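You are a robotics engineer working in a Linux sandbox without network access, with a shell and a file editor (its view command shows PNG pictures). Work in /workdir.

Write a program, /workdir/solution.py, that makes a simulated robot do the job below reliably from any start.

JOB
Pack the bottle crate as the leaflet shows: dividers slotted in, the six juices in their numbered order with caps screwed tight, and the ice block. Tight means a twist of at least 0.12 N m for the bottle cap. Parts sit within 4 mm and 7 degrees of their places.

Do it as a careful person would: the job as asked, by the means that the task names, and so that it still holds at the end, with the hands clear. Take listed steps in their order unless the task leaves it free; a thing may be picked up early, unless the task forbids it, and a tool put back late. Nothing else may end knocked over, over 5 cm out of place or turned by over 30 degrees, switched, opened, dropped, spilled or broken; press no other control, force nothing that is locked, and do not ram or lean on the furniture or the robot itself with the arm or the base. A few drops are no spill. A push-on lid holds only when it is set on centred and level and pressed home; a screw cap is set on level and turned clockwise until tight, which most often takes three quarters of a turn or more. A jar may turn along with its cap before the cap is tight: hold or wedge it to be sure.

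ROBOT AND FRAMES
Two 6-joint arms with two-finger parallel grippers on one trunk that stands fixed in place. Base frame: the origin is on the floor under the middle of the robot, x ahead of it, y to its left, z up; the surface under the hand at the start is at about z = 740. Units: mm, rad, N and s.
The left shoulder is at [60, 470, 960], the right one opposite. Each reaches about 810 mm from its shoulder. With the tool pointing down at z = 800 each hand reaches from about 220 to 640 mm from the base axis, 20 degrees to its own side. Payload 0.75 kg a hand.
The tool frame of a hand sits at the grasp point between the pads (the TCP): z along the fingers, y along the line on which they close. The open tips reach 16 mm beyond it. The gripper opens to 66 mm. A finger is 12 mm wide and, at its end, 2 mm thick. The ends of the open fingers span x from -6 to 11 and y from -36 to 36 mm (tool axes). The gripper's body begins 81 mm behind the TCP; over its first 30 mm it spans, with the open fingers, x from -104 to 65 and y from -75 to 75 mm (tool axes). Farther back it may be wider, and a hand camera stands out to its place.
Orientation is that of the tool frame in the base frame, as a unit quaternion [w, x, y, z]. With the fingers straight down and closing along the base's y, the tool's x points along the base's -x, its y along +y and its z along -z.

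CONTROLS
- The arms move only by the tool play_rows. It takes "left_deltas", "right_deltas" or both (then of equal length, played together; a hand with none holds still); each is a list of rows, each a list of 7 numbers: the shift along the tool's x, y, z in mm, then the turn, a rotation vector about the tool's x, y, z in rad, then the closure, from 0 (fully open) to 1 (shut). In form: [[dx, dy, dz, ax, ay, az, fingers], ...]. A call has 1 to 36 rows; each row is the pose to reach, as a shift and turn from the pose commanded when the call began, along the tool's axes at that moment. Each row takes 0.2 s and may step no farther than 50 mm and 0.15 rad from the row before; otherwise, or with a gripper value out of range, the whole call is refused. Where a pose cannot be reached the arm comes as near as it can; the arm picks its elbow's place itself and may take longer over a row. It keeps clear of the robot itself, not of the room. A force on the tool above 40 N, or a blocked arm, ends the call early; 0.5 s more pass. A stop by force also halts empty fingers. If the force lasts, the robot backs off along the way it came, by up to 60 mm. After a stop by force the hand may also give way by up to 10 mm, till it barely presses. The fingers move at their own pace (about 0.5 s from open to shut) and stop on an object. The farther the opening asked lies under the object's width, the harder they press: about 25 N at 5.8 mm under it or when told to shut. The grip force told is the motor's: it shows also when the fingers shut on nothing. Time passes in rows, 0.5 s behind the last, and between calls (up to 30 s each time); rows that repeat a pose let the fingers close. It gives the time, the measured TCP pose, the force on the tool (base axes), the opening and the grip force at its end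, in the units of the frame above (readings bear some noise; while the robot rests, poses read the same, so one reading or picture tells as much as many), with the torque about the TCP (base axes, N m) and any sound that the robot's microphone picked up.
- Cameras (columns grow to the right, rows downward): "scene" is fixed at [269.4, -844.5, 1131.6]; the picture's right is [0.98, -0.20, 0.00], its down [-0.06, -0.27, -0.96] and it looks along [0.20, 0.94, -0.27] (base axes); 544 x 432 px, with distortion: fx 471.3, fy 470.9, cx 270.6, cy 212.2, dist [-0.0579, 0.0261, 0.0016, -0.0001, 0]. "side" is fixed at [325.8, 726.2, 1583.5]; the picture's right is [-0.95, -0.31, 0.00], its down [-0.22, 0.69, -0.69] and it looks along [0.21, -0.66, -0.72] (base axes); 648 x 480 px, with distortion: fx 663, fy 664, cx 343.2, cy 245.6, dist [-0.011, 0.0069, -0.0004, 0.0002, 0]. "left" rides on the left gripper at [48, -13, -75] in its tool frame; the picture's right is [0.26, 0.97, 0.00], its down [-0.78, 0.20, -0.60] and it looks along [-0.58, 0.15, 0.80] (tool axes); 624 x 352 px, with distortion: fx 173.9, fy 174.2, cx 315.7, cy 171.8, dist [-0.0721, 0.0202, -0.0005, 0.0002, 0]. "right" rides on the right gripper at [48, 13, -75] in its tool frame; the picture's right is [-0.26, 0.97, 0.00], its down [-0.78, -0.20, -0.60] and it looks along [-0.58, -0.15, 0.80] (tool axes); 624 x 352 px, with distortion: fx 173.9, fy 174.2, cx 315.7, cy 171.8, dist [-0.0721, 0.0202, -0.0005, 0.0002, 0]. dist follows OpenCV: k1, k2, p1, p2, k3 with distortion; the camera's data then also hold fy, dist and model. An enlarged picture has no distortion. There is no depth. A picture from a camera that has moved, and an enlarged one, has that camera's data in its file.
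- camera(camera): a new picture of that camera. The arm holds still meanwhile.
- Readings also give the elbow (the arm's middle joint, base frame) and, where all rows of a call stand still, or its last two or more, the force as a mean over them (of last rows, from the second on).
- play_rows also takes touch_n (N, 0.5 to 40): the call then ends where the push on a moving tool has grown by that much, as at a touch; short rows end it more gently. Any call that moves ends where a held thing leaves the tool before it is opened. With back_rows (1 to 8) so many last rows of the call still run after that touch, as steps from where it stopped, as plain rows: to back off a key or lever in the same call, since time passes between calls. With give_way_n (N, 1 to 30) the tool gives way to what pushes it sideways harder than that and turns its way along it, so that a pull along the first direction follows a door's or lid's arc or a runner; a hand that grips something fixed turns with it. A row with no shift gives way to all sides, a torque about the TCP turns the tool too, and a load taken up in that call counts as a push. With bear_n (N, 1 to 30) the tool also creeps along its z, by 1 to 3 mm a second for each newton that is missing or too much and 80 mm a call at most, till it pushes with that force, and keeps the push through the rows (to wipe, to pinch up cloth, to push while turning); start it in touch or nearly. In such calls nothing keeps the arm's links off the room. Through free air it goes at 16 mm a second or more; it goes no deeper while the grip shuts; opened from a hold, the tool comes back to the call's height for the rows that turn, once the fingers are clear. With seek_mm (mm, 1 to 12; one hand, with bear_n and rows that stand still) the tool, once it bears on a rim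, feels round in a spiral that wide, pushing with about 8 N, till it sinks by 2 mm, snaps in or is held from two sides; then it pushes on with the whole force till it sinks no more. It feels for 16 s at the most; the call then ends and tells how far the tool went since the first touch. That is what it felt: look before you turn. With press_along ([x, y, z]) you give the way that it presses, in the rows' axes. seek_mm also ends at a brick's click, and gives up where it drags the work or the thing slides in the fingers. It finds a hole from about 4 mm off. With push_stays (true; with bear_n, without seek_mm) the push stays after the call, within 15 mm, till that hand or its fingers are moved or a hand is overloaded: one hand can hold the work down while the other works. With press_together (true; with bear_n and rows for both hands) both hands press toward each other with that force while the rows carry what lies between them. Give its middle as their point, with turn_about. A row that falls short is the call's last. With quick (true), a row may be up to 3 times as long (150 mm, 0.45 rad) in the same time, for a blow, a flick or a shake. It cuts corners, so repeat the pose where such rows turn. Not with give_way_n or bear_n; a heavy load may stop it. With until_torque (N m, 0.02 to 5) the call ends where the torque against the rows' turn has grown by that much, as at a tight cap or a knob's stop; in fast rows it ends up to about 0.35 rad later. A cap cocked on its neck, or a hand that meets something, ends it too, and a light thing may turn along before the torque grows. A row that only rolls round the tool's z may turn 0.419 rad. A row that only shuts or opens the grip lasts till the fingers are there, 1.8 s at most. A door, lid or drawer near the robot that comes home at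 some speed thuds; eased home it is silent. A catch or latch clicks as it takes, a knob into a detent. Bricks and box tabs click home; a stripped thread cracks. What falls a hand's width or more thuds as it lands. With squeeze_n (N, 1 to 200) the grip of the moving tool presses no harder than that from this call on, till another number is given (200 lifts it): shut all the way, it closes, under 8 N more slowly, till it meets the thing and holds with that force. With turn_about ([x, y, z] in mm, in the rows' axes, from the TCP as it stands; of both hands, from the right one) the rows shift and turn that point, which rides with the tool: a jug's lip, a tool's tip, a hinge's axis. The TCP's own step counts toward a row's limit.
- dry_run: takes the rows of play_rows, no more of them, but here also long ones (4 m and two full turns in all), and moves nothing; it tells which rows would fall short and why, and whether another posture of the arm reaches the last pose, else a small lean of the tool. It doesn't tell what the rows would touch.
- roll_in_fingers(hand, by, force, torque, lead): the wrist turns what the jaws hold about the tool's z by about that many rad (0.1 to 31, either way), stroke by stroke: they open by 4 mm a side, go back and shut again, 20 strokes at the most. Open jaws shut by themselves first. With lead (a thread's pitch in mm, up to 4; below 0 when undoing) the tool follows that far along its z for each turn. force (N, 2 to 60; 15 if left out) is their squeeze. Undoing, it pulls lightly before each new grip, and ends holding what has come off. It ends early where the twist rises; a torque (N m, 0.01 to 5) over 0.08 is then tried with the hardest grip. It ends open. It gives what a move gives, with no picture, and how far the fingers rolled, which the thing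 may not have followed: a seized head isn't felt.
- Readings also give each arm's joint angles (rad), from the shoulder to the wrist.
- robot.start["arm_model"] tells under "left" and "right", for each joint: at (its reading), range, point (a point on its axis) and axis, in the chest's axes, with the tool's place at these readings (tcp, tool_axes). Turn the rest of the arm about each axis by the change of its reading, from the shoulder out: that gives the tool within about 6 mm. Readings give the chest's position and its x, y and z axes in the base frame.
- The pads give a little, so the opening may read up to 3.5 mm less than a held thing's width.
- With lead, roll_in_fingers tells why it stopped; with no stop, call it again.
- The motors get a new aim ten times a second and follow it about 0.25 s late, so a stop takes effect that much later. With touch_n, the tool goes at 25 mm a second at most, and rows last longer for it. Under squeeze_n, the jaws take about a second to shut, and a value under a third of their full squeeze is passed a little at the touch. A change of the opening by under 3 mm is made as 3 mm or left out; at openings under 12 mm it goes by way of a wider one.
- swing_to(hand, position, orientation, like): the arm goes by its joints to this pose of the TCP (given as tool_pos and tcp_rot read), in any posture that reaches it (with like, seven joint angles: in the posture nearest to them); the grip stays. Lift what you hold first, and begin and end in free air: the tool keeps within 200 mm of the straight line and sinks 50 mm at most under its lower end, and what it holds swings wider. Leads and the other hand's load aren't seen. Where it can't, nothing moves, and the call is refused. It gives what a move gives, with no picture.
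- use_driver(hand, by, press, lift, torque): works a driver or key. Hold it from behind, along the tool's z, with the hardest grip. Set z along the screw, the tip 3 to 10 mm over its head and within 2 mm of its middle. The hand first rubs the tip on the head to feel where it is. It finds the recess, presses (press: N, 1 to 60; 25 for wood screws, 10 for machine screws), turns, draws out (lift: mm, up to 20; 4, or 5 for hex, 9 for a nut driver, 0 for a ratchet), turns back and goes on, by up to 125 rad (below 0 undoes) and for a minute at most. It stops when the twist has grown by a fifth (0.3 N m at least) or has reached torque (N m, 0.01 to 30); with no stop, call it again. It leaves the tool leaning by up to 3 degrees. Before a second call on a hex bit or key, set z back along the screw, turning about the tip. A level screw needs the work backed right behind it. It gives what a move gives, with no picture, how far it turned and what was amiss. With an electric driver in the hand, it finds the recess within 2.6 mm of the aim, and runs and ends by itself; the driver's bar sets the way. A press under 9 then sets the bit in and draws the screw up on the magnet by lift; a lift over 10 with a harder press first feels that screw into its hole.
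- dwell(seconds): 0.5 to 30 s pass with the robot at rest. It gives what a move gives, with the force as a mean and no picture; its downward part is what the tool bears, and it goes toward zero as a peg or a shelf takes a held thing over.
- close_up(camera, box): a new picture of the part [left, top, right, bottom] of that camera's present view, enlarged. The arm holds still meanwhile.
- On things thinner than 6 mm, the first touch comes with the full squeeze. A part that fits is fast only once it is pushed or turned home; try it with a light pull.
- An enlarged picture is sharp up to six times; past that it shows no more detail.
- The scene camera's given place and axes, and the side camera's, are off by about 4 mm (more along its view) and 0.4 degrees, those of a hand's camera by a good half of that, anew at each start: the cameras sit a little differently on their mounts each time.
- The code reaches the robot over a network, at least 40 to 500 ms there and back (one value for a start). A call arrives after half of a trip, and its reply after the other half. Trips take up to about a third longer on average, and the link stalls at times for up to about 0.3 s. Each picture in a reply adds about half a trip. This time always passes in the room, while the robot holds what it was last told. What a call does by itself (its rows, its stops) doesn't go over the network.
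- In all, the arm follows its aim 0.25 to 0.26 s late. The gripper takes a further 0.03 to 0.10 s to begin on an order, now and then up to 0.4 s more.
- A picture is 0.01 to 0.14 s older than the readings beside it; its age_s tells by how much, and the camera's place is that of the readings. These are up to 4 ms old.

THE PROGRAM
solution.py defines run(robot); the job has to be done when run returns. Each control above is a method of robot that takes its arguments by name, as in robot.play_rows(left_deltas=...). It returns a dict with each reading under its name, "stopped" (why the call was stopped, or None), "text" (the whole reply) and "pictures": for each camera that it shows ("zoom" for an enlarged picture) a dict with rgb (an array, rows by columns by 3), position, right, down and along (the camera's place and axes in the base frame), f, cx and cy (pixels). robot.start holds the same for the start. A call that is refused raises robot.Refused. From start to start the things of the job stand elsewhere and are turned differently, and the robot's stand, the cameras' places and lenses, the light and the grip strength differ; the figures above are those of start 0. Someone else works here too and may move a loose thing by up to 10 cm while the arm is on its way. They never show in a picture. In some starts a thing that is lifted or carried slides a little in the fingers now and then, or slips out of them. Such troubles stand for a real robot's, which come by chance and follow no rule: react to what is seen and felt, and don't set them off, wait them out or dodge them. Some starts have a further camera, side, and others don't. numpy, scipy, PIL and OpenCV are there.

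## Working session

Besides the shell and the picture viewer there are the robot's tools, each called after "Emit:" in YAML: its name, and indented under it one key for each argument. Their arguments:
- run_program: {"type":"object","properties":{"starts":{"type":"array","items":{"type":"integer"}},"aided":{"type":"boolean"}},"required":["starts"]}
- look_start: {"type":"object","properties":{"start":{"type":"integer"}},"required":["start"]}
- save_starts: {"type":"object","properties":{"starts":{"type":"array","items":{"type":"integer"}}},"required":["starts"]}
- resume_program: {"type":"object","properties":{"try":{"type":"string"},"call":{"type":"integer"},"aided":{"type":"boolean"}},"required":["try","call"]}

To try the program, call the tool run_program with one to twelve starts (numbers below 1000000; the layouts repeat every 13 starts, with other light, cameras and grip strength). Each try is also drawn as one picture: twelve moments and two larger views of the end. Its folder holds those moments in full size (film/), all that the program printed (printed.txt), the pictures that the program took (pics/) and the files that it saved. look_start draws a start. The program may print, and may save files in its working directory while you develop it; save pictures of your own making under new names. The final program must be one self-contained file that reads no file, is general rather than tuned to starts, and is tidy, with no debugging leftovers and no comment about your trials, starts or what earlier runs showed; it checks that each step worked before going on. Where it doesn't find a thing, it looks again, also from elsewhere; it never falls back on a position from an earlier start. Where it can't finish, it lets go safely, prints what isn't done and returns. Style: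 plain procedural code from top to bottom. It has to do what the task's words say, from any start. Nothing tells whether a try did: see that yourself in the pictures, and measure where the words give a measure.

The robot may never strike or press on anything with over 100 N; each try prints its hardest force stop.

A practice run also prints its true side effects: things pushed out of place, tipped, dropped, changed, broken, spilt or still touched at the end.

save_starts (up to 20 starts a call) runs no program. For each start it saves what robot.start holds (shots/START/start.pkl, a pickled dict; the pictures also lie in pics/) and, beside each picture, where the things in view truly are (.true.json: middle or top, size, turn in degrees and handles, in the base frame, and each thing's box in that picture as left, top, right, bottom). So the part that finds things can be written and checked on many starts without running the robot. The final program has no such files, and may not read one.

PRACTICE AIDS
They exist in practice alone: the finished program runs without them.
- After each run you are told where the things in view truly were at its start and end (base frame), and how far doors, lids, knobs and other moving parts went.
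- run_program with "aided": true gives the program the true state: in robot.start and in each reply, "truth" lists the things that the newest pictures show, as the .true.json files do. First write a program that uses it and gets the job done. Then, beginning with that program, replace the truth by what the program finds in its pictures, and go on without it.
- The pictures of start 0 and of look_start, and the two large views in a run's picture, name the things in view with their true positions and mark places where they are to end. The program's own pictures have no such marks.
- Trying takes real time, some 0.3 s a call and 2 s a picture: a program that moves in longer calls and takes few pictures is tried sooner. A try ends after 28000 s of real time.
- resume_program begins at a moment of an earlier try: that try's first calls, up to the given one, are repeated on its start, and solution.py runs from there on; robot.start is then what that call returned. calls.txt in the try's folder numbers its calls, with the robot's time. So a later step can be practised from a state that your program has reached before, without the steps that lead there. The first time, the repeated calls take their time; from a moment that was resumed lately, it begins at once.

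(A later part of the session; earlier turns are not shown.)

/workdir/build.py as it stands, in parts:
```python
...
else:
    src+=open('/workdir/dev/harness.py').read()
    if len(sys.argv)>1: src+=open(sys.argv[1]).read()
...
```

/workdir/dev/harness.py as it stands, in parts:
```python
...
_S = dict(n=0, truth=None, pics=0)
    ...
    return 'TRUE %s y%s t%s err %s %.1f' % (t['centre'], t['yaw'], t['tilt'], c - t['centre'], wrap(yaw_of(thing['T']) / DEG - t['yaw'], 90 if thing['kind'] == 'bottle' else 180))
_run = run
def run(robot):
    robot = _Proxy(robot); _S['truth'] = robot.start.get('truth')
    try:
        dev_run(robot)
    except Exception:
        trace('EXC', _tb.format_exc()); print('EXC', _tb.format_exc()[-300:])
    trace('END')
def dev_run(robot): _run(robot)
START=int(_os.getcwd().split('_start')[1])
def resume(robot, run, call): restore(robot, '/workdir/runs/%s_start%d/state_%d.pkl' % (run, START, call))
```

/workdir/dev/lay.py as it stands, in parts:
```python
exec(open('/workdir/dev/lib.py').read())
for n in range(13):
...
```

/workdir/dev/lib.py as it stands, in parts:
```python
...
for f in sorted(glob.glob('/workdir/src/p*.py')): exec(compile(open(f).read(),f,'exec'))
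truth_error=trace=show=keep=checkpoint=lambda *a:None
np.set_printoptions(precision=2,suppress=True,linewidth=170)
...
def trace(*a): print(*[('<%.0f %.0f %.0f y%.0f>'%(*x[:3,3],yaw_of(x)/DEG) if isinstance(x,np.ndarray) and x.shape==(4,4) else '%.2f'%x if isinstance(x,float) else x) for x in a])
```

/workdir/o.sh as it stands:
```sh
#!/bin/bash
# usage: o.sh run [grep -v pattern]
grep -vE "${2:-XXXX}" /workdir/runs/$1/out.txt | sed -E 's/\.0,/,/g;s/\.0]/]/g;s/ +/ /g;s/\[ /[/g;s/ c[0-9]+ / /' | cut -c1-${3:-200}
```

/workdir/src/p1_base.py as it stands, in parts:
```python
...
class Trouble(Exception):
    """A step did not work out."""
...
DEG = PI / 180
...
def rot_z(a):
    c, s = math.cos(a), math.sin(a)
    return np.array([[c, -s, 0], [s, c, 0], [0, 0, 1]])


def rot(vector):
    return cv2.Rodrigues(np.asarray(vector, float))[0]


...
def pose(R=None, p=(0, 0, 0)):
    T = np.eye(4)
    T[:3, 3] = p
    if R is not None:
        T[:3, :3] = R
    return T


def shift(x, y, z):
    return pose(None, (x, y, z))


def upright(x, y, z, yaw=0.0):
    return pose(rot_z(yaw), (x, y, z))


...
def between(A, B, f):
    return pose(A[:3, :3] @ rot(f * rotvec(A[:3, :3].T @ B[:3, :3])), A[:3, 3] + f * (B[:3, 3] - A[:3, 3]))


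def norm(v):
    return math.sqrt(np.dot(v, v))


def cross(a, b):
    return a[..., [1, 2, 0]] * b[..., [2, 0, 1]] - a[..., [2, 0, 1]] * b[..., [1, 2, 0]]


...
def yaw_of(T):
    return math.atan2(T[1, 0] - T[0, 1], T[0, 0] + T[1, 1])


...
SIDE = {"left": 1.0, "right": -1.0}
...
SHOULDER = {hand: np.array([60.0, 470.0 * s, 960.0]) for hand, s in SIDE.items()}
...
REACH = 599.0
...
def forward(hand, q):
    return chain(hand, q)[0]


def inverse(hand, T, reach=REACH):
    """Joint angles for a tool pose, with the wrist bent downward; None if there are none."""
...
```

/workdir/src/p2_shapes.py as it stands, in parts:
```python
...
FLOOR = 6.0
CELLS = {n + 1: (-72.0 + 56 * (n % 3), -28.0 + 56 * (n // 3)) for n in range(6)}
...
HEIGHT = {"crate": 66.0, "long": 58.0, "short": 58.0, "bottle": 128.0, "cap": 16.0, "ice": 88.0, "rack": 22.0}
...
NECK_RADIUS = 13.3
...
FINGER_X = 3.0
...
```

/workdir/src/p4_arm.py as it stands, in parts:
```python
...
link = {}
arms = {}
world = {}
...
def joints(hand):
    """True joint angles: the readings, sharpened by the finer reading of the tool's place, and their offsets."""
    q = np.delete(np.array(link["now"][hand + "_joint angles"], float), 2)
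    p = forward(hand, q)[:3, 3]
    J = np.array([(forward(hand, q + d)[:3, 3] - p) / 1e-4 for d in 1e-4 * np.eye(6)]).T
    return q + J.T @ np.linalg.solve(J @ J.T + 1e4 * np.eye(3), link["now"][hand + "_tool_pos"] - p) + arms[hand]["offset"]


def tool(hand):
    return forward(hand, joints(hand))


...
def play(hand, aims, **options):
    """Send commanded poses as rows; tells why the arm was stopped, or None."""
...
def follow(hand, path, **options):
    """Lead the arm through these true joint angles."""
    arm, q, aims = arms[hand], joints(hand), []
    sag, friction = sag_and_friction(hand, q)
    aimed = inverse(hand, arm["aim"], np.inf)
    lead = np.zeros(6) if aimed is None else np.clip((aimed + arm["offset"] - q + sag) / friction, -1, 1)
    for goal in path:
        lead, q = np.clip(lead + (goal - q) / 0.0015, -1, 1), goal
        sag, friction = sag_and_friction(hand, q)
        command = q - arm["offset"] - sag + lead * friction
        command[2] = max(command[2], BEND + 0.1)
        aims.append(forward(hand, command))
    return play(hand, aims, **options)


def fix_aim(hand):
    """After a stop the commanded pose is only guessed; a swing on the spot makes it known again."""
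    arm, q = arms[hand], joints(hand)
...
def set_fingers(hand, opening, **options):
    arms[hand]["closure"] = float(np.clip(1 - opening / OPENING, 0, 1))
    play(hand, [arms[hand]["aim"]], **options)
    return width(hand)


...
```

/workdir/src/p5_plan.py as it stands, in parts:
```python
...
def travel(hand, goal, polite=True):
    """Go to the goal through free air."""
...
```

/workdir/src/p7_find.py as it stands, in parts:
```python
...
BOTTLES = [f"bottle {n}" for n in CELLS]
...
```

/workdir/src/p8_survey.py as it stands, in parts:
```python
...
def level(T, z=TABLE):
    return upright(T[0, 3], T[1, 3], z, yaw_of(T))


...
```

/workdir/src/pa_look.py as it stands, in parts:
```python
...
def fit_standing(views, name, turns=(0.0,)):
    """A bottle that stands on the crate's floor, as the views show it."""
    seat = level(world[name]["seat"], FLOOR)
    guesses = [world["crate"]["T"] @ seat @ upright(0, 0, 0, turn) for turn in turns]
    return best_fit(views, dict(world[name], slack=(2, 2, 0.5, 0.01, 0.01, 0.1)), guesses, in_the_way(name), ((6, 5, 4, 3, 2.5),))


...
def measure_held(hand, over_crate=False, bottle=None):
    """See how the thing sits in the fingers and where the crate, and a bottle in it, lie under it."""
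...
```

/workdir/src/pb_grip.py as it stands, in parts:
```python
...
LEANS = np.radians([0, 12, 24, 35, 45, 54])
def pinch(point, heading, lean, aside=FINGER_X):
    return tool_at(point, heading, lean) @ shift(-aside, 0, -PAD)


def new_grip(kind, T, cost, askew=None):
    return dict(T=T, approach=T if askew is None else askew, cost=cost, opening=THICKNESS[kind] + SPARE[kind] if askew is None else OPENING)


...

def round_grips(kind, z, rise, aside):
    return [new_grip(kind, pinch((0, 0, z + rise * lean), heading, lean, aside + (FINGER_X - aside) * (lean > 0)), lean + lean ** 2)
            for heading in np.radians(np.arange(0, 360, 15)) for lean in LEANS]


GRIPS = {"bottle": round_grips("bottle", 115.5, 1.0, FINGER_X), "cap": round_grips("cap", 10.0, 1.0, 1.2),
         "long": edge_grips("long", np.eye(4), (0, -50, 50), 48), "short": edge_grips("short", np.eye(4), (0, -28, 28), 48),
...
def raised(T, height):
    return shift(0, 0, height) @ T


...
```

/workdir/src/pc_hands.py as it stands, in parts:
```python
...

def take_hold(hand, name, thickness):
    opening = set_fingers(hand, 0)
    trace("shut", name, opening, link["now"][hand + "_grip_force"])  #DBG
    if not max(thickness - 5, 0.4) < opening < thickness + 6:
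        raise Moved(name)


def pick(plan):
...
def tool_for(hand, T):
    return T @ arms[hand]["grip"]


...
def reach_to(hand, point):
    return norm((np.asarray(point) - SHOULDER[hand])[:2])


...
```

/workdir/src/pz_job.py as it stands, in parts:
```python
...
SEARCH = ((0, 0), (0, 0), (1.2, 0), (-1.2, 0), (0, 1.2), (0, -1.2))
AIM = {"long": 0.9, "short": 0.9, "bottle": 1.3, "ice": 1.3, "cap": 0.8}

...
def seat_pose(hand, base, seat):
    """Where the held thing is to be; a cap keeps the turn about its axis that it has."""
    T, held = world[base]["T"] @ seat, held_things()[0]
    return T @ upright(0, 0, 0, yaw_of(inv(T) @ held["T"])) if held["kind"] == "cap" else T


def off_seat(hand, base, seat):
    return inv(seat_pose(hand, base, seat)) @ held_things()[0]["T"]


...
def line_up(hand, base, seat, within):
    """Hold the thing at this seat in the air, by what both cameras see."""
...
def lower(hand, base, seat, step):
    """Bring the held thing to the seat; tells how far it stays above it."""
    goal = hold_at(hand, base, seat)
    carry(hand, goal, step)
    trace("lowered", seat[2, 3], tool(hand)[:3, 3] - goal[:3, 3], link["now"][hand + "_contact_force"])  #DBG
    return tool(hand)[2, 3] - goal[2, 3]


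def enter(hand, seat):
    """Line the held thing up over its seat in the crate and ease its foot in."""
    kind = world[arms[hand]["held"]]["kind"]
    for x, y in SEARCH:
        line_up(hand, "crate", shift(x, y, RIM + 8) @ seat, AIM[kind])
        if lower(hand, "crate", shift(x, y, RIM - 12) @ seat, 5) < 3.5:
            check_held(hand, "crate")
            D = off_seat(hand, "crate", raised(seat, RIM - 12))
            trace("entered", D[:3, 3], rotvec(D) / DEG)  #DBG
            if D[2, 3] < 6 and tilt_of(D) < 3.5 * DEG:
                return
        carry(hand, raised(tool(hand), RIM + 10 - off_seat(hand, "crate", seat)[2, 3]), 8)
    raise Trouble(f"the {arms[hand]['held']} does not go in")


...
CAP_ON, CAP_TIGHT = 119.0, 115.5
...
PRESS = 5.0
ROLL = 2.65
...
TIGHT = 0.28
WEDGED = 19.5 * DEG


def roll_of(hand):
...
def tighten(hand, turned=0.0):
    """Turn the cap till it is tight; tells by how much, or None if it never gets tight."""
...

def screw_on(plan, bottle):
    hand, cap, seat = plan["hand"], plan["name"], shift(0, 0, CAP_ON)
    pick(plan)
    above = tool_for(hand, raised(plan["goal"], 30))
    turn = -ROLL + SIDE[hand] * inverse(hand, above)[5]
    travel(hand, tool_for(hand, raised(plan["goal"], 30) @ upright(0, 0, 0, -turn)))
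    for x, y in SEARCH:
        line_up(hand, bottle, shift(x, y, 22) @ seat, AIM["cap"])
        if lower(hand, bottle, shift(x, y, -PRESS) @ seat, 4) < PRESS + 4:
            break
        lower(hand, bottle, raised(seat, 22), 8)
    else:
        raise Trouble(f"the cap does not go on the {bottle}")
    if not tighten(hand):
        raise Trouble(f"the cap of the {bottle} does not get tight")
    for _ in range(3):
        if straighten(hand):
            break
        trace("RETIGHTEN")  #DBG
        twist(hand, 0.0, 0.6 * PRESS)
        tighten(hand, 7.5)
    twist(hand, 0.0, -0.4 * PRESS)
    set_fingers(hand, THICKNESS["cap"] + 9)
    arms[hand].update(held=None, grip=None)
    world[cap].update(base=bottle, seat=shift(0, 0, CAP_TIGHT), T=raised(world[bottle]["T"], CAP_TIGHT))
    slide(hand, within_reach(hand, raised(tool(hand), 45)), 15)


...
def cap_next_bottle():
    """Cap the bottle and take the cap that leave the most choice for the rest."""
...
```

View /workdir/m.png

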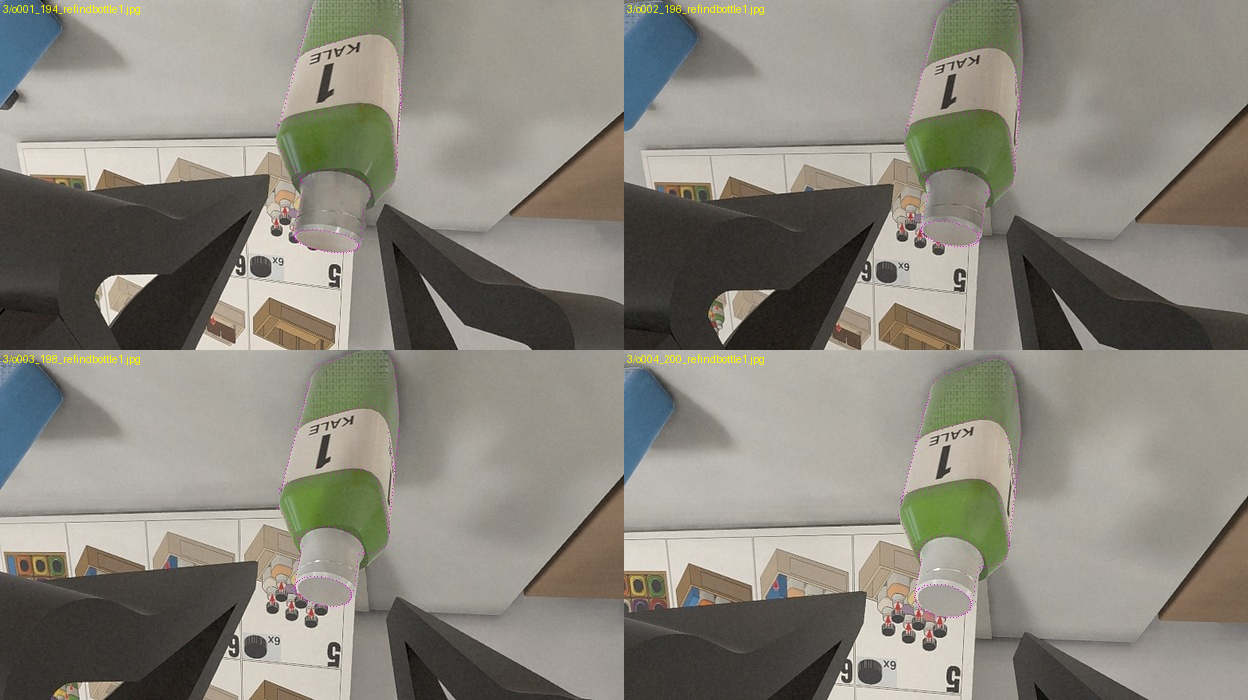

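```bash
cd /workdir; ./o.sh 021_start2 "^ |^Trace|CHECKP" 210 | awk '/plan cap/{f=1} f' | sed -E 's/TRUE \[[^]]*\] y[-0-9.]+ //g' | grep -v "^#[0-9]* t[0-9]* held" | head -70
```

```text
#57 t118 plan cap 3 right lean 0.00 cost 0.33 drop 0.00 <250.0 -220.0 740.0 y89.1 t0.0> []
#59 t124 refind cap 3 right <361.3 -75.7 740.8 y-4.1 t0.7> 0.93 106 moved [0.4 0.5 0.9] t0 err [-0.8 1.3 0.8] 22.9
#62 t128 at grip cap 3 [-0.4 0.2 0.5] [0.1 0. -0.2]
#63 t130 shut cap 3 31.80 33.30
#68 t140 set down cap 3 <250.9 -218.8 740.7 y89.3 t0.4>
#70 t144 slide crate crate right <340.0 -40.0 740.0 y-49.3 t0.0> lean 0.00 0.00
#78 t159 at grip crate [1.6 -0.3 1.8] [0.1 0.3 0.1]
#79 t160 shut crate 7.70 33.00
#80 t164 slid None [-2.8 -4.4 -0.1] 7.70
#84 t168 slide rack short a right <579.9 -325.7 740.0 y-84.9 t0.0> lean 0.03 0.00
#86 t173 refind short a right <625.4 -317.0 744.5 y-84.6 t0.3> 0.87 138 moved [-2.9 -0.3 -1.4] t0 err [-0.7 1. -1.5] 0.4
#90 t179 at grip short a [0.7 1.6 2.1] [-0.4 0.2 -0.1]
#91 t180 shut short a 2.80 33.30
#92 t182 slid None [0.8 -2.1 -0.1] 2.80
#96 t187 refind rack right <581.5 -326.0 739.0 y-85.3 t0.3> 0.77 227 moved [1.6 -0.3 -1. ] 
#96 t187 plan long right lean 0.00 cost 0.35 drop 0.00 <336.5 -26.5 747.0 y-51.3 t0.4> []
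#98 t189 refind long right <617.9 -328.0 744.2 y-85.6 t0.2> 0.96 114 moved [0.6 -5. -0.8] t0 err [0.9 -4. -1.8] 0.4
#102 t195 at grip long [0.8 -0.7 1.2] [0. 0.2 0. ]
#103 t196 shut long 2.80 32.90
#107 t204 refind crate right <347.8 -39.1 741.2 y-51.5 t0.1> 1.00 89 moved [1.3 -0.1 0.2] t0 err [-0.2 0.8 1.2] 0.5
#107 t204 line up [-2.3 0.8 1.3] [-0.1 -0.1 0.2]
#111 t208 refind crate right <348.2 -39.4 741.3 y-51.4 t0.1> 1.00 95 moved [0.5 -0.3 0.1] t0 err [0.3 0.5 1.3] 0.6
#111 t208 line up [-0.3 0.8 0. ] [0.2 0.7 0.2]
#115 t212 refind crate right <348.1 -39.2 741.5 y-51.3 t0.2> 1.00 94 moved [-0. 0.2 0.1] t0 err [0.2 0.8 1.5] 0.7
#115 t212 line up [0.7 0.3 2. ] [0.2 0.7 -0.1]
#119 t216 refind crate right <347.8 -39.2 741.3 y-51.3 t0.2> 1.00 94 moved [-0.3 -0.1 -0.3] t0 err [-0.1 0.7 1.3] 0.7
#119 t216 line up [-3.2 0.8 -0.4] [0.1 -1.3 0.2]
#123 t222 lowered 54.00 [0.3 1. 0.9] [-0.3, -0.2, 1.4]
#124 t222 refind crate right <347.9 -39.2 741.3 y-51.4 t0.1> 1.00 82 moved [0.2 -0.1 -0.1] t0 err [-0.1 0.8 1.3] 0.6
#124 t222 entered [0.7 1.3 0.5] [0.5 -2.3 -0.1]
#125 t225 lowered 18.00 [0.3 1.9 3.4] [-0.2, 0.6, 5]
#126 t226 lowered 4.00 [0.1 1.6 3.3] [1, 1.1, 2.7]
#132 t238 seated long 2 [-1.8 0.7 5.4] [0.5 1.8 0. ] 0.92 258 [0.2 0.3 0.2] t2 err [-1. 1.5 1.8] 0.6
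#132 t238 plan short b right lean 0.00 cost 0.41 drop 0.00 <320.7 -4.6 747.5 y-141.4 t0.2> []
#134 t242 refind short b right <582.0 -330.4 745.9 y-85.8 t0.1> 0.91 91 moved [0.5 -4.4 0.9] t0 err [-0. -4.4 -0.1] 0.2
#138 t248 at grip short b [-1.7 -0.6 -1.7] [0.2 0.3 -0.2]
#139 t249 shut short b 2.80 32.60
#144 t258 line up [-3.5 -1.5 2.8] [0.4 -0.1 0.7]
#149 t263 line up [1. -1.5 1.2] [0. -0.1 0. ]
#154 t267 line up [0.9 -0. 0.8] [-0. 0.1 0.1]
#155 t270 lowered 54.00 [0.7 0.7 2.3] [0.2, 0.7, 1.6]
#157 t270 entered [-1.1 -0.3 2.2] [-0.1 0.1 0.2]
#158 t274 lowered 18.00 [0.6 0.6 3.1] [1.2, 0.4, 1.4]
#159 t275 lowered 4.00 [0.7 0.4 3.2] [1.1, 2.1, 4.5]
#164 t280 seated short b 2 [0.7 -0.2 0.2] [-0.1 0.1 -0.6] 0.92 191 [0.5 0.4 0.3] t0 err [-1.7 0.6 1.9] 0.1
#164 t280 plan short a right lean 0.00 cost 0.39 drop 0.00 <355.0 -47.6 747.4 y-141.3 t0.4> []
#166 t285 refind short a right <544.9 -333.5 744.6 y-85.7 t0.0> 0.88 77 moved [-0.7 -4.9 -0.4] t0 err [-0.1 -3.5 -1.4] 0.3
#170 t291 at grip short a [-1.4 0.5 -0.5] [-0. -0.2 -0.2]
#171 t292 shut short a 2.80 32.70
#175 t297 line up [-3. -1.8 4.3] [0.4 0.5 1. ]
#180 t302 line up [0.1 -0.6 1. ] [-0.2 -0.3 0.2]
#181 t305 lowered 54.00 [1. 0.5 2.5] [0.8, 1.6, 2.6]
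#183 t305 entered [-1.3 0.2 2.4] [-0.5 0.7 -0. ]
#184 t308 lowered 18.00 [0.9 0.4 2.3] [0.7, 1.6, 2.6]
#185 t310 lowered 4.00 [0.7 0.9 3. ] [1.3, 2.5, 7.6]
#190 t316 seated short a 2 [-2.1 -0.2 0.4] [0.1 0.3 -0.1] 0.97 167 [0.4 0.3 0.2] t0 err [0.4 1.3 2. ] 0.5
#190 t316 plan bottle 1 left lean 0.00 cost 0.06 drop 0.00 <280.5 0.1 748.3 y38.6 t0.4> []
#192 t322 refind bottle 1 left <370.1 160.2 739.1 y53.5 t0.6> 0.65 237 moved [-0.8 0.8 -0.9] t0 err [0.2 -0.4 -0.9] 0.5
#195 t327 at grip bottle 1 [0.4 -0.1 -0.8] [-0.2 -0.2 -0.1]
#196 t328 shut bottle 1 26.60 32.60
#202 t342 line up [-1.8 0.7 5.6] [0.4 -0.7 1.1]
#205 t344 line up [0.2 1.3 -1.1] [0.2 -0.2 -1. ]
#206 t348 lowered 74.00 [-0.1 0.6 0.3] [0.2, -0.6, 0.1]
#209 t350 line up [0.4 1.8 -1.4] [0.2 0.6 -0.9]
#214 t354 line up [1.5 -0.7 0.2] [-0.3 0.1 -0. ]
#219 t359 line up [1.1 -1.9 -0.5] [-1.5 0.5 -2.2]
#225 t366 line up [1.6 0.2 0.1] [1.1 -0.6 2.9]
#228 t372 lowered 54.00 [-0.6 -0.5 0.2] [0.6, -0.7, 0.5]
#230 t372 entered [-1.4 -0.7 -0.2] [-0.8 0.3 -2.3]
#231 t375 lowered 18.00 [-0.4 0.5 1.5] [0.1, -0.8, 0.7]
```

```bash
cd /workdir; for s in 2 4; do echo == $s; ./o.sh 021_start$s "^ |^Trace|CHECKP|refind crate" 250 | sed -E 's/TRUE \[([^]]*)\] y[-0-9.]+ /T[\1]/g' | awk '/seated bottle 6/{f=1} f' | grep -E "plan|lowered|tight|TIGHT" | cut -c1-190 | head -24; done;  ./o.sh 021_start2 "^ |^Trace|CHECKP|refind crate" 250 | grep -A7 "plan cap" | tail -8
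```

```text
== 2
#441 t659 plan cap 3 right lean 0.00 cost 0.38 drop 0.00 <317.0 -45.1 865.0 y8.8 t0.0> []
#441 t659 plan cap 3 right lean 0.00 cost 0.38 drop 0.00 <317.0 -45.1 865.0 y8.8 t0.0> []
#470 t706 lowered 114.00 [1.9 2.5 10.9] [0.1, -1.1, 11.1]
#471 t708 lowered 141.00 [-0.2 -0.4 -0.5] [-1, 0.6, -3.3]
#482 t721 lowered 114.00 [2.8 2.6 11. ] [-0.8, -1.7, 13.1]
#483 t723 lowered 141.00 [0.1 -0.3 -1.3] [0.6, 0.2, -3.1]
#493 t735 lowered 114.00 [2.2 2. 7.5] [-0.6, 0.4, 10.4]
#517 t773 tight 8.50 [0, 0.04, 0.16, 0.16, 0.11, 0.15, 0.12, 0.11, 0.16, 0.1, 0.05, 0.04, 0.02, 0.07, 0.12, 0.17, 0.15, 0.27, 0.45] z 874.04 [-0.4, -3.2, 7.9]
#522 t780 plan cap 2 right lean 0.00 cost 0.11 drop 0.00 <351.9 -86.9 865.0 y8.4 t0.0> []
#522 t780 plan cap 2 right lean 0.00 cost 0.11 drop 0.00 <351.9 -86.9 865.0 y8.4 t0.0> []
#554 t824 lowered 114.00 [3.3 2. 10.4] [1.3, -0.5, 13]
#555 t826 lowered 141.00 [-0.1 0.4 -0.7] [1, 0.6, -3.3]
#576 t848 lowered 114.00 [3.3 4.4 14. ] [0.3, -0.3, 13.7]
#577 t849 lowered 141.00 [-1.5 0.3 -2.4] [-0.6, 0.6, -4.7]
#585 t858 lowered 114.00 [5.3 5.8 15. ] [-0.9, 0.6, 16.6]
#586 t859 lowered 141.00 [0.5 -1.2 -1.9] [0.4, -0.2, -3.4]
#599 t873 lowered 114.00 [4.3 4.5 11.6] [-0.6, -1.2, 12.2]
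#600 t874 lowered 141.00 [-1.2 -0. -2.5] [1.1, 1, -3.1]
#608 t883 lowered 114.00 [2.9 2.6 9. ] [-0.5, 0.7, 9.6]
#622 t909 tight 6.50 [0, 0.08, 0.21, 0.11, 0.14, 0.05, 0.1, 0.09, 0.36] z 873.94 [-3.5, -7.8, 12.3]
#627 t916 plan cap 4 right lean 0.00 cost 0.07 drop 0.00 <397.1 -51.5 865.0 y8.3 t0.0> []
#627 t916 plan cap 4 right lean 0.00 cost 0.07 drop 0.00 <397.1 -51.5 865.0 y8.3 t0.0> []
#658 t960 lowered 114.00 [2.4 1.8 10.9] [-3.6, -4.6, 10.5]
#659 t962 lowered 141.00 [0.8 -0.4 0.1] [-0.6, 0.7, -3.5]
== 4
#379 t463 plan cap 6 right lean 0.00 cost 0.34 drop 0.00 <360.6 -14.4 865.0 y7.0 t0.0> []
#379 t463 plan cap 6 right lean 0.00 cost 0.34 drop 0.00 <360.6 -14.4 865.0 y7.0 t0.0> []
#411 t502 lowered 114.00 [2.9 2.5 10.5] [3.1, 3.8, 12.4]
#412 t503 lowered 141.00 [0.1 0.5 -1.9] [-0.4, 0.4, -3.2]
#426 t515 lowered 114.00 [0.5 1.5 4.2] [-0.9, -0.7, 6]
#446 t541 tight 8.10 [0, 0.11, 0.04, 0.03, 0.13, 0.12, 0.13, 0.07, 0.09, 0.06, 0.08, 0.11, 0.23, 0.26, 0.31] z 876.30 [0, -2.7, 0.2]
#448 t543 RETIGHTEN
#451 t546 tight 8.10 [0, 0.13, 0.43] z 875.72 [1.4, 1.1, -0.5]
#456 t552 plan cap 4 right lean 0.00 cost 0.06 drop 0.00 <338.6 -67.5 865.0 y7.1 t0.0> []
#456 t552 plan cap 4 right lean 0.00 cost 0.06 drop 0.00 <338.6 -67.5 865.0 y7.1 t0.0> []
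#475 t577 lowered 114.00 [0.7 0.7 4.6] [-1.7, -2.5, 8.6]
#496 t604 tight 8.20 [0, 0.07, 0.04, 0.06, 0.06, 0.06, 0.03, 0.02, 0.07, 0.02, 0.09, 0.17, 0.22, 0.22, 0.24, 0.34] z 882.15 [4.3, 5.4, 4.3]
#501 t610 plan cap 2 left lean 0.00 cost 0.10 drop 0.00 <331.0 56.6 865.0 y6.5 t0.0> []
#501 t610 plan cap 2 left lean 0.00 cost 0.10 drop 0.00 <331.0 56.6 865.0 y6.5 t0.0> []
#534 t653 lowered 114.00 [1.3 -3.8 9.6] [0.3, -2.7, 15.1]
#535 t655 lowered 141.00 [0.4 -0.7 -1.6] [0.4, -0.1, -3.5]
#556 t669 lowered 114.00 [3.6 -4.7 11.2] [1.8, -1.1, 14.6]
#557 t670 lowered 141.00 [0.7 -0.9 -1.5] [0.8, -0.3, -3.3]
#575 t683 lowered 114.00 [3.2 -4.9 12.6] [-0.7, 0, 13.8]
#576 t684 lowered 141.00 [1.8 -0.5 -1.7] [2.1, -1.8, -3.9]
#593 t695 lowered 114.00 [1.9 -4.6 10.9] [-1.5, 1, 13.2]
#594 t696 lowered 141.00 [0.3 -0.6 -1.6] [0.6, -1.6, -3.9]
#607 t705 lowered 114.00 [2.2 -4.8 11.4] [0.9, 1.2, 14]
#608 t706 lowered 141.00 [-0.6 0.3 -1.8] [0.6, -0.7, -2.7]
#627 t916 plan cap 4 right lean 0.00 cost 0.07 drop 0.00 <397.1 -51.5 865.0 y8.3 t0.0> []
#630 t922 refind cap 4 right <407.4 -316.3 739.8 y-1.9 t0.5> 0.93 106 moved [-0.5 -0. -0.1] TRUE [423, -181, 748] y-77.0 t0 err [-15.6 -135.4 -0.2] 75.1
#633 t927 at grip cap 4 [-0.1 -0.5 -0.1] [-0. 0.3 0.1]
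#634 t928 shut cap 4 31.80 32.60
#639 t938 held cap 4 [0.78, 0.72] 2 in hand [-0. -0.5 -1.3] [0. -0. 0.] TRUE [355, -85, 872] y151.0 t0 err [43.9 34.1 32.6] 21.0 TRUE [398, -48, 810] y123.0 t0 err [1. 2. 0.4] 6.8
#639 t938 line up [-1.8 3.1 9.8] [1.3 -1.8 0. ]
#644 t943 held cap 4 [0.75, 0.68] 2 in hand [0.3 0.2 -0.8] [0. -0. -0.] TRUE [355, -85, 872] y151.0 t0 err [45. 36. 23.8] 20.8 TRUE [398, -48, 810] y123.0 t0 err [3.2 2.4 1.3] 5.2
#644 t943 line up [1.7 3.6 -0.2] [-1.3 1.3 0. ]
```

```bash
cd /workdir; ./o.sh 021_start2 "^ |^Trace|CHECKP|refind crate" 260 | awk '/^#441/{f=1} /^#523/{f=0} f' | grep -E "held|line up|lowered" | sed -E 's/TRUE \[([^]]*)\] y[-0-9.]+ /T[\1]/g; s/^#([0-9]+) t[0-9]+/\1/; s/\[0\. -?0\. -?0\.\]|\[-0\. -?0\. -?0\.\]//' | cut -c1-180; ls runs/021_start2/o*_4[6-9]*.jpg
```

```text
454 held cap 3 [0.8, 0.66] 2 in hand [-0.9 -0. -0.8]  T[318, -46, 904]t0 err [0.9 0.6 1.6] 24.9 T[316, -43, 810]t0 err [-0.2 1.3 1.8] -4.2
454 line up [-2.6 2.5 9.1] [-0.2 0.3 -0. ]
459 held cap 3 [0.8, 0.72] 2 in hand [-0.5 -0.3 0.5]  T[317, -42, 895]t0 err [0.8 0.5 1.1] 25.2 T[316, -43, 810]t0 err [0.6 1.3 1.4] -0.3
459 line up [1.1 0.2 0.2] [-0.6 0. -0. ]
464 held cap 3 [0.79, 0.71] 2 in hand [0.3 -0.1 -0.4]  T[319, -41, 896]t1 err [0.3 1. 1.9] 25.1 T[316, -43, 810]t0 err [0.3 1.4 1.9] -1.6
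464 line up [-0.1 -2. 1. ] [-0.1 -0.2 0. ]
469 held cap 3 [0.78, 0.74] 2 in hand [-0.1 0.7 -0.1]  T[318, -42, 896]t0 err [1.2 0. 1.9] 25.2 T[316, -43, 810]t0 err [0.8 1.4 1.8] -0.4
469 line up [0. 0.7 1.1] [-0.7 0.6 0. ]
470 lowered 114.00 [1.9 2.5 10.9] [0.1, -1.1, 11.1]
471 lowered 141.00 [-0.2 -0.4 -0.5] [-1, 0.6, -3.3]
473 held cap 3 [0.86, 0.73] 2 in hand [2.9 -0.6 -0.3] [-0.2 -16.6 -3.4] T[318, -42, 896]t16 err [0.5 0.2 1. ] 26.6 T[316, -43, 810]t0 err [0. 1.6 2. ] -4.5
473 line up [1.3 1.9 0.4] [14.4 -9.7 0. ]
477 held cap 3 [0.93, 0.5] 1 in hand [-0.5 0.3 0.8]  T[318, -42, 896]t1 err [1.5 0.3 1.4] 26.8 T[316, -43, 810]t0 err [0.1 1.6 1.4] -2.2
477 line up [-1.1 -0.2 0.9] [0.1 -0.4 0. ]
481 held cap 3 [0.93, 0.5] 1 in hand [0. -0. -0.1]  T[319, -42, 896]t2 err [0.8 0.7 1.1] 26.8 T[316, -43, 810]t0 err [0.7 1.6 1.4] 0.0
481 line up [-0.7 -0.3 0.8] [-0.3 0.1 0. ]
482 lowered 114.00 [2.8 2.6 11. ] [-0.8, -1.7, 13.1]
483 lowered 141.00 [0.1 -0.3 -1.3] [0.6, 0.2, -3.1]
484 held cap 3 [0.88, 0.55] 1 in hand [0.6 0.1 -1.4]  T[317, -42, 895]t9 err [2.2 0.5 2.4] 25.1 T[316, -42, 810]t0 err [0.6 0.8 1.3] -0.9
484 line up [-0.1 1.3 0.3] [0.1 -0. -0. ]
488 held cap 3 [0.89, 0.4] 1 in hand [0.1 -0. -0.1]  T[317, -40, 895]t9 err [1.8 0.6 2.1] 25.3 T[316, -42, 810]t0 err [1.1 0.6 1.3] 0.2
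488 line up [1.9 -1. 0.8] 
492 held cap 3 [0.91, 0.5] 1 in hand [-0. 0. 0.1]  T[317, -42, 894]t9 err [1.8 1.1 1.5] 25.3 T[316, -42, 810]t0 err [0.5 0.9 1.1] -0.1
492 line up [0.2 0.7 -0.7] [0.1 -0.2 -0. ]
493 lowered 114.00 [2.2 2. 7.5] [-0.6, 0.4, 10.4]
535 held cap 2 [0.82, 0.67] 2 in hand [-0.9 0.1 -0.8]  T[352, -88, 903]t0 err [0.5 0.6 1.2] -30.5 T[351, -87, 810]t0 err [0.2 0.7 1. ] -3.8
535 line up [0.1 0.9 7.9] [0.1 0.1 -0. ]
540 held cap 2 [0.84, 0.75] 2 in hand [-0.6 -0.2 0.8]  T[352, -87, 895]t0 err [0.2 0.3 0.2] -30.3 T[351, -87, 810]t0 err [0.4 0.9 0.4] -2.6
540 line up [0.8 0.7 0. ] [-0.1 0.2 -0. ]
545 held cap 2 [0.8, 0.72] 2 in hand [0.2 -0. -0.2]  T[354, -87, 896]t0 err [0.2 0.6 -0.2] -30.3 T[351, -87, 810]t0 err [0.2 0.8 0.4] -4.7
545 line up [-0.9 -0.7 0.7] [-0. 0.2 -0. ]
550 held cap 2 [0.79, 0.74] 2 in hand [-0.1 -0.1 0.1]  T[353, -87, 895]t0 err [-0.2 0.4 -0.4] -30.3 T[351, -87, 810]t0 err [0.7 0.8 0.1] -1.6
550 line up [1. 0.4 -0.3] [-0.3 0.2 0. ]
554 lowered 114.00 [3.3 2. 10.4] [1.3, -0.5, 13]
555 lowered 141.00 [-0.1 0.4 -0.7] [1, 0.6, -3.3]
557 held cap 2 [0.84, 0.71] 2 in hand [3.1 0.5 -0.6] [4.9 -17.1 0.2] T[353, -87, 896]t15 err [0.2 0.9 -0.7] -28.5 T[351, -87, 810]t0 err [1.3 0.8 1.1] -0.1
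557 line up [2. 1.2 -0.3] [10.3 -16.2 0. ]
562 held cap 2 [0.84, 0.72] 2 in hand [-0.1 0.1 -0.4]  T[353, -87, 896]t6 err [0.2 -0.1 0.5] -28.3 T[351, -87, 810]t0 err [2.2 -0.1 0.4] 0.7
562 line up [1.7 1.3 0.5] [-0.4 0.8 -0. ]
567 held cap 2 [0.82, 0.67] 2 in hand [-0.1 0. 0.2]  T[354, -87, 895]t5 err [0.4 0.1 0.3] -28.4 T[351, -87, 810]t0 err [2.5 -0.1 0.3] 1.6
567 line up [1.7 1.2 -0.4] [-0.6 0.3 0. ]
572 held cap 2 [0.89, 0.71] 2 in hand [0.1 0. -0.2]  T[355, -86, 895]t5 err [0.3 0.8 0.4] -28.3 T[351, -87, 810]t0 err [2. -0.2 0.5] 1.1
572 line up [1.3 -1.3 -0.4] [0.1 -0. -0. ]
576 lowered 114.00 [3.3 4.4 14. ] [0.3, -0.3, 13.7]
577 lowered 141.00 [-1.5 0.3 -2.4] [-0.6, 0.6, -4.7]
579 held cap 2 [0.91, 0.65] 2 in hand [0.9 0.1 -1.2]  T[353, -87, 894]t5 err [1.2 0.6 1.4] -27.0 T[351, -87, 810]t0 err [2.4 -0.2 0.1] 1.5
579 line up [2.9 -0.1 -0.5] [-0.3 -0.2 -0. ]
584 held cap 2 [0.9, 0.67] 2 in hand [-0.1 -0.1 0.1]  T[356, -88, 895]t5 err [0.8 1.1 1. ] -26.9 T[351, -87, 810]t0 err [2. 0.2 0.4] -0.3
584 line up [-0.1 -0.6 0.4] [0.1 -0.2 0. ]
585 lowered 114.00 [5.3 5.8 15. ] [-0.9, 0.6, 16.6]
586 lowered 141.00 [0.5 -1.2 -1.9] [0.4, -0.2, -3.4]
588 held cap 2 [0.89, 0.67] 2 in hand [0.3 0.2 -0.4]  T[355, -88, 893]t6 err [1.3 0.3 1.6] -25.7 T[351, -87, 810]t0 err [1.2 0.3 0.7] -0.1
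588 line up [-3.1 1. -1.7] [0.1 -0.4 0. ]
593 held cap 2 [0.92, 0.68] 2 in hand [-0.1 -0.1 0.1]  T[353, -87, 894]t6 err [1.5 0.5 1.5] -25.6 T[351, -87, 810]t0 err [1.2 0.7 0.5] -0.4
593 line up [-0.7 1.1 0.2] [-0.1 0.2 0. ]
598 held cap 2 [0.89, 0.68] 2 in hand [0.1 0.1 -0. ]  T[353, -86, 893]t6 err [1. 0.9 1.9] -25.8 T[351, -87, 810]t0 err [1.2 0.6 0.7] -1.3
598 line up [-0.8 -0.2 -0.9] [0. -0.1 -0. ]
599 lowered 114.00 [4.3 4.5 11.6] [-0.6, -1.2, 12.2]
600 lowered 141.00 [-1.2 -0. -2.5] [1.1, 1, -3.1]
602 held cap 2 [0.67, 0.65] 2 in hand [0.9 0. -0.9]  T[352, -87, 893]t15 err [1.8 1.1 1.5] -23.1 T[351, -87, 810]t0 err [2.1 0.4 0.3] 1.2
602 line up [2.2 1.3 -1. ] [-0.1 0. 0. ]
607 held cap 2 [0.73, 0.71] 2 in hand [0.1 0. -0.2]  T[354, -86, 894]t15 err [1.8 0.9 2. ] -23.1 T[351, -87, 810]t0 err [1.2 0.9 0.2] -0.0
607 line up [-0.4 0.2 0.8] [-0.1 -0.1 -0. ]
608 lowered 114.00 [2.9 2.6 9. ] [-0.5, 0.7, 9.6]
639 held cap 4 [0.78, 0.72] 2 in hand [-0. -0.5 -1.3]  T[355, -85, 872]t0 err [43.9 34.1 32.6] 21.0 T[398, -48, 810]t0 err [1. 2. 0.4] 6.8
639 line up [-1.8 3.1 9.8] [1.3 -1.8 0. ]
644 held cap 4 [0.75, 0.68] 2 in hand [0.3 0.2 -0.8]  T[355, -85, 872]t0 err [45. 36. 23.8] 20.8 T[398, -48, 810]t0 err [3.2 2.4 1.3] 5.2
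644 line up [1.7 3.6 -0.2] [-1.3 1.3 0. ]
649 held cap 4 [0.86, 0.7] 2 in hand [-0.9 0.2 1.2]  T[355, -85, 872]t0 err [45.7 39.4 24.8] 20.9 T[398, -48, 810]t0 err [2.3 1.2 0.8] 5.5
649 line up [0.9 -0.5 1. ] [-0.5 0.1 0. ]
654 held cap 4 [0.82, 0.78] 2 in hand [-0. 0. -0.1]  T[355, -85, 872]t0 err [47.1 39. 23.2] 20.9 T[398, -48, 810]t0 err [2.1 1.2 1. ] 5.8
654 line up [-1.2 -1. -0.8] [0.5 -0.4 0. ]
658 lowered 114.00 [2.4 1.8 10.9] [-3.6, -4.6, 10.5]
659 lowered 141.00 [0.8 -0.4 0.1] [-0.6, 0.7, -3.5]
661 held cap 4 [0.82, 0.74] 2 in hand [2.4 0. -0.8] [0.6 -12.6 -0.2] T[355, -85, 872]t0 err [46.2 37.7 25. ] 20.9 T[398, -47, 810]t0 err [2.2 0.4 1. ] 4.7
661 line up [1.2 1.2 1.3] [5.9 -10.9 0. ]
666 held cap 4 [0.88, 0.72] 2 in hand [-0. 0.1 0.1]  T[355, -85, 872]t0 err [47. 38. 24.3] 21.1 T[398, -47, 810]t0 err [2.2 0.2 0.8] 7.5
666 line up [-0.2 -0. 0.2] [-0.2 0.3 0. ]
667 lowered 114.00 [2.6 2.9 12.5] [0.2, -0.9, 14.3]
668 lowered 141.00 [-0.4 -0.1 -0.6] [0.4, 0.5, -3.3]
670 held cap 4 [0.68, 0.63] 2 in hand [1.4 0.6 -2.5]  T[355, -85, 872]t0 err [47.5 37.7 26.5] 21.4 T[398, -47, 810]t0 err [4. -0. 1.3] 13.2
670 line up [2.4 1.2 1.7] [0.4 0.2 -0. ]
675 held cap 4 [0.7, 0.71] 2 in hand [-0.4 -0.3 1.2]  T[355, -85, 872]t0 err [49.4 39.9 24.2] 21.3 T[398, -47, 810]t0 err [3.5 -0.1 0.8] 14.7
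675 line up [-0.3 -1.4 0.3] [-0.6 -0.3 0. ]
680 held cap 4 [0.86, 0.66] 2 in hand [0.3 0.1 -0.8]  T[355, -85, 872]t0 err [49.1 39.4 24.4] 21.4 T[398, -47, 810]t0 err [3.9 0.1 0.8] 15.9
680 line up [-0.1 -0.5 0.6] [-0.1 0.1 -0. ]
681 lowered 114.00 [1.9 2.2 11.8] [-0.7, -1.6, 12.6]
682 lowered 141.00 [-0.8 -0.6 -0.8] [0.1, -0.2, -3.7]
684 held cap 4 [0.66, 0.66] 2 in hand [0.3 -0.4 1. ] [-3.6 -9.8 -0.6] T[355, -85, 872]t0 err [46.9 37.2 22.1] 21.6 T[398, -47, 810]t0 err [4.4 0.4 1. ] 13.5
684 line up [2.4 1.8 -2.3] [8.1 -6.2 0. ]
689 held cap 4 [0.73, 0.61] 2 in hand [-0.3 0.1 0.5]  T[355, -85, 872]t0 err [48.9 35.8 22.8] 21.5 T[398, -47, 810]t0 err [6.7 -1.1 1.5] 14.4
689 line up [2. 0.6 -1.9] [0.3 0.1 -0. ]
694 held cap 4 [0.77, 0.65] 2 in hand [-0.4 -0.1 1.3]  T[355, -85, 872]t0 err [51.3 36.1 24.3] 21.6 T[398, -47, 810]t0 err [8.4 -1.9 1.8] 8.4
694 line up [1.3 -0.2 -1. ] [-0.3 0.1 0. ]
699 held cap 4 [0.67, 0.6] 2 in hand [1.1 -0.1 -2.7]  T[355, -85, 872]t0 err [52. 36.4 28.3] 21.6 T[398, -47, 810]t0 err [10.4 -3.1 2.1] 5.6
699 line up [3.5 -2. 3. ] [-0. 0.7 0. ]
703 lowered 114.00 [3. 3. 11.9] [-0.8, -0.2, 10.7]
704 lowered 141.00 [-0.1 -1. -1.9] [0.6, 0.7, -2.5]
706 held cap 4 [0.74, 0.54] 2 in hand [-0.7 0.1 1.6]  T[355, -84, 872]t0 err [56.3 32.8 22.3] 21.5 T[398, -47, 810]t0 err [13.1 -3.1 -0.4] -0.6
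706 line up [1.6 2.2 -1.1] [0.1 0.1 0. ]
711 held cap 4 [0.7, 0.44] 2 in hand [-0.5 0. 1.3]  T[355, -84, 872]t0 err [59.2 35.8 22.3] 21.7 T[398, -47, 810]t0 err [15.8 -3.3 -3.9] -2.3
711 line up [1.8 -1. 3.3] [-0.2 -0.1 -0. ]
716 held cap 4 [0.65, 0.41] 2 in hand  [-0. -0. 0.] T[355, -84, 872]t0 err [60.5 34.8 19.7] 21.7 T[398, -47, 810]t0 err [17.6 -3.8 -4.3] -7.3
716 line up [2.4 -0.6 0.8] [-0. 0.1 0. ]
721 held cap 4 [0.73, 0.47] 2 in hand [-0.4 0.3 -0.9] [5.1 5.1 3. ] T[355, -84, 872]t0 err [62.1 35.7 20.3] 20.6 T[398, -47, 810]t0 err [18.9 -4.2 -4.3] -10.1
721 line up [2. -2.6 1.4] [-7.8 1.2 0. ]
725 lowered 114.00 [4.5 2.8 16.6] [-2.1, -2.6, 15.2]
726 lowered 141.00 [0.5 1.2 -1.3] [0.4, 0.2, -3.7]
728 held cap 4 [0.75, 0.5] 2 in hand [0.7 0.2 -1.3]  T[355, -84, 872]t0 err [64.7 34.1 19.2] 20.4 T[398, -47, 810]t0 err [17.5 -3.2 -1.3] -11.5
728 line up [-2. -1.5 -2.9] [0. -0.4 0. ]
733 held cap 4 [0.83, 0.49] 2 in hand  [0. -0. 0.] T[355, -84, 872]t0 err [64.1 33.3 21.9] 20.3 T[398, -47, 810]t0 err [19.8 -3.6 -2.1] -15.0
733 line up [1.5 -1.1 0.9] [0.2 0.1 0. ]
738 held cap 4 [0.76, 0.48] 2 in hand [-0.1 -0.1 0.2]  T[355, -84, 872]t0 err [65.4 32.3 22.1] 20.5 T[398, -47, 810]t0 err [19.4 -4.1 -2.5] -15.5
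738 line up [-0.3 -0.7 1.3] [-0.2 -0.1 0. ]
739 lowered 114.00 [4. 3.5 16.3] [-1.2, 0.5, 14.2]
740 lowered 141.00 [-0.8 -2.4 -0.7] [-0.3, -0.2, -3.1]
runs/021_start2/o094_463_refindcrate.jpg
runs/021_start2/o095_464_fitcap3.jpg
runs/021_start2/o096_468_refindcrate.jpg
runs/021_start2/o097_469_fitcap3.jpg
runs/021_start2/o098_472_refindcrate.jpg
runs/021_start2/o099_473_fitcap3.jpg
runs/021_start2/o100_477_refindcrate.jpg
runs/021_start2/o101_477_fitcap3.jpg
runs/021_start2/o102_481_refindcrate.jpg
runs/021_start2/o103_481_fitcap3.jpg
runs/021_start2/o104_484_refindcrate.jpg
runs/021_start2/o105_484_fitcap3.jpg
runs/021_start2/o106_488_refindcrate.jpg
runs/021_start2/o107_488_fitcap3.jpg
runs/021_start2/o108_492_refindcrate.jpg
runs/021_start2/o109_492_fitcap3.jpg
```

```bash
cd /workdir; grep -h SOUND runs/021_start*/out.txt | head; python3 - <<'E'
p='src/p4_arm.py'; s=open(p).read()
s=s.replace('''        aims.append(forward(hand, command))
    return play(hand, aims, **options)
''','''        aims.append(forward(hand, command))
    before = joints(hand)  #DBG
    stopped = play(hand, aims, **options)
    record(hand, before, q, command, lead, sag, friction, joints(hand), arm["offset"])  #DBG
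    return stopped
''')
open(p,'w').write(s)
p='dev/harness.py'; s=open(p).read()
s=s.replace("_run = run\n","""_REC = []
def record(*a):
    import sys
    _REC.append((_S['n'], [sys._getframe(k).f_code.co_name for k in (2, 3, 4)], arms[a[0]]['held'], link['now'][a[0] + '_contact_force']) + a)
_run = run
""").replace("    trace('END')","    trace('END'); _pk.dump(_REC, open('rec.pkl', 'wb'))")
open(p,'w').write(s)
p='dev/lib.py'; s=open(p).read()
s=s.replace("truth_error=trace=","record=truth_error=trace=");open(p,'w').write(s)

p='src/pb_grip.py'; s=open(p).read()
old=s[s.index('def round_grips'):s.index('GRIPS = {')]
new='''def round_grips(kind, tips, ahead, aside):
    """Grips from all sides that have the lowest corner of the fingertips at this height."""
    return [new_grip(kind, pose(rot_z(heading)) @ pinch((ahead * math.sin(lean), 0, tips + 6 * math.cos(lean) + 8 * math.sin(lean)), 0, lean,
                                                      FINGER_X if lean else aside), lean + lean ** 2)
            for heading in np.radians(np.arange(0, 360, 15)) for lean in LEANS]


'''
s=s.replace(old,new).replace('round_grips("bottle", 115.5, 1.0, FINGER_X), "cap": round_grips("cap", 10.0, 1.0, 1.2)','round_grips("bottle", 110.5, 4.0, FINGER_X), "cap": round_grips("cap", 3.0, 2.0, 1.2)')
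open(p,'w').write(s)

p='src/pc_hands.py'; s=open(p).read()
s=s.replace('''def take_hold(hand, name, thickness):
    opening = set_fingers(hand, 0)
''','''def take_hold(hand, name, thickness):
    if name in BOTTLES:
        for spare in (8, 4, 0):
            set_fingers(hand, thickness + spare)
    opening = set_fingers(hand, 0)
''')
open(p,'w').write(s)

p='src/pa_look.py'; s=open(p).read()
s=s.replace('''    seat = level(world[name]["seat"], FLOOR)
    guesses''','''    seat = upright(*CELLS[BOTTLES.index(name) + 1], FLOOR)
    guesses''')
open(p,'w').write(s)

p='src/pz_job.py'; s=open(p).read()
old=s[s.index('    for x, y in SEARCH:\n        line_up(hand, bottle'):s.index('    if not tighten(hand):')]
new='''    set_cap_on(hand, bottle)
'''
s=s.replace(old,new)
s=s.replace('''def screw_on(plan, bottle):''','''def hook_over(hand, bottle):
    """Tip the cap, catch the neck with its low edge, level it about that edge and press it down."""
    top = seat_pose(hand, bottle, shift(0, 0, HEIGHT["bottle"]))
    low = top[:3, :3].T @ tool(hand)[:3, 1] * (1, 1, 0)
    low *= math.copysign(1 / norm(low), top[:3, :3] @ low @ (SHOULDER[hand] - top[:3, 3]))
    axis = cross(np.array([0, 0, 1.0]), low)

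    def edge_at(out, z, tilt):
        return tool_for(hand, top @ pose(rot(tilt * axis), (NECK_RADIUS + 1 + out) * low + (0, 0, z)) @ shift(*-(NECK_RADIUS + 1) * low))

    stages = [tool(hand), edge_at(4.5, 7, HOOK), edge_at(4.5, -3.5, HOOK), edge_at(-2, -3.5, HOOK), edge_at(-2, -3.5, 0), edge_at(0, -9 - PRESS, 0)]
    path = [inverse(hand, between(A, B, f), REACH + 5) for A, B in zip(stages, stages[1:]) for f in np.arange(1, 6) / 5]
    if any(q is None for q in path) or follow(hand, path):
        raise Trouble(f"the {hand} arm can't bring the cap onto the {bottle}")
    trace("hooked", tool(hand)[:3, 3] - stages[-1][:3, 3], link["now"][hand + "_contact_force"])  #DBG
    return tool(hand)[2, 3] - stages[-1][2, 3] < PRESS + 2


def set_cap_on(hand, bottle):
    seat = shift(0, 0, CAP_ON)
    for _ in range(4):
        line_up(hand, bottle, raised(seat, 22), AIM["cap"])
        if hook_over(hand, bottle):
            return
        lower(hand, bottle, raised(seat, 22), 8)
    raise Trouble(f"the cap does not go on the {bottle}")


def screw_on(plan, bottle):''').replace('''    hand, cap, seat = plan["hand"], plan["name"], shift(0, 0, CAP_ON)
''','''    hand, cap = plan["hand"], plan["name"]
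''').replace('"cap": 0.8}','"cap": 2.5}').replace('WEDGED = 19.5 * DEG\n','WEDGED = 19.5 * DEG\nHOOK = 18 * DEG\n')
open(p,'w').write(s)
E
cat > dev/t5.py <<'E'
def dev_run(robot):
    resume(robot,'021',{2:441,4:379}[START])
    def screw(plan,bottle):
        hand=plan['hand']; pick(plan)
        above = tool_for(hand, raised(plan["goal"], 30))
        turn = -ROLL + SIDE[hand] * inverse(hand, above)[5]
        seat=shift(0,0,CAP_ON); rng=np.random.default_rng(1)
        for b in [b for b in BOTTLES if reach_to(hand,world[b]['T'][:3,3])<560]:
          travel(hand, tool_for(hand, level(world[b]['T'],746+149)@upright(0,0,0,yaw_of(plan['goal'])-yaw_of(world[b]['T'])-turn+0)))
          for k in range(3):
            line_up(hand,b,raised(seat,22),2.5)
            ok=hook_over(hand,b)
            measure_held(hand,True,b) if k==0 else robot.camera(camera=hand)
            c=[t for t in _S['truth'] if t['name']=='bottle cap' and t['centre'][2]>800]
            trace('RESULT',b,ok,[(t['centre'],t['tilt']) for t in c], off_seat(hand,b,seat))
            lower(hand,b,raised(seat,22),8)
        raise Trouble('done')
    globals()['screw_on']=screw
    cap_next_bottle()
E
python3 build.py dev/t5.py
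```

```text
2189 lines
```

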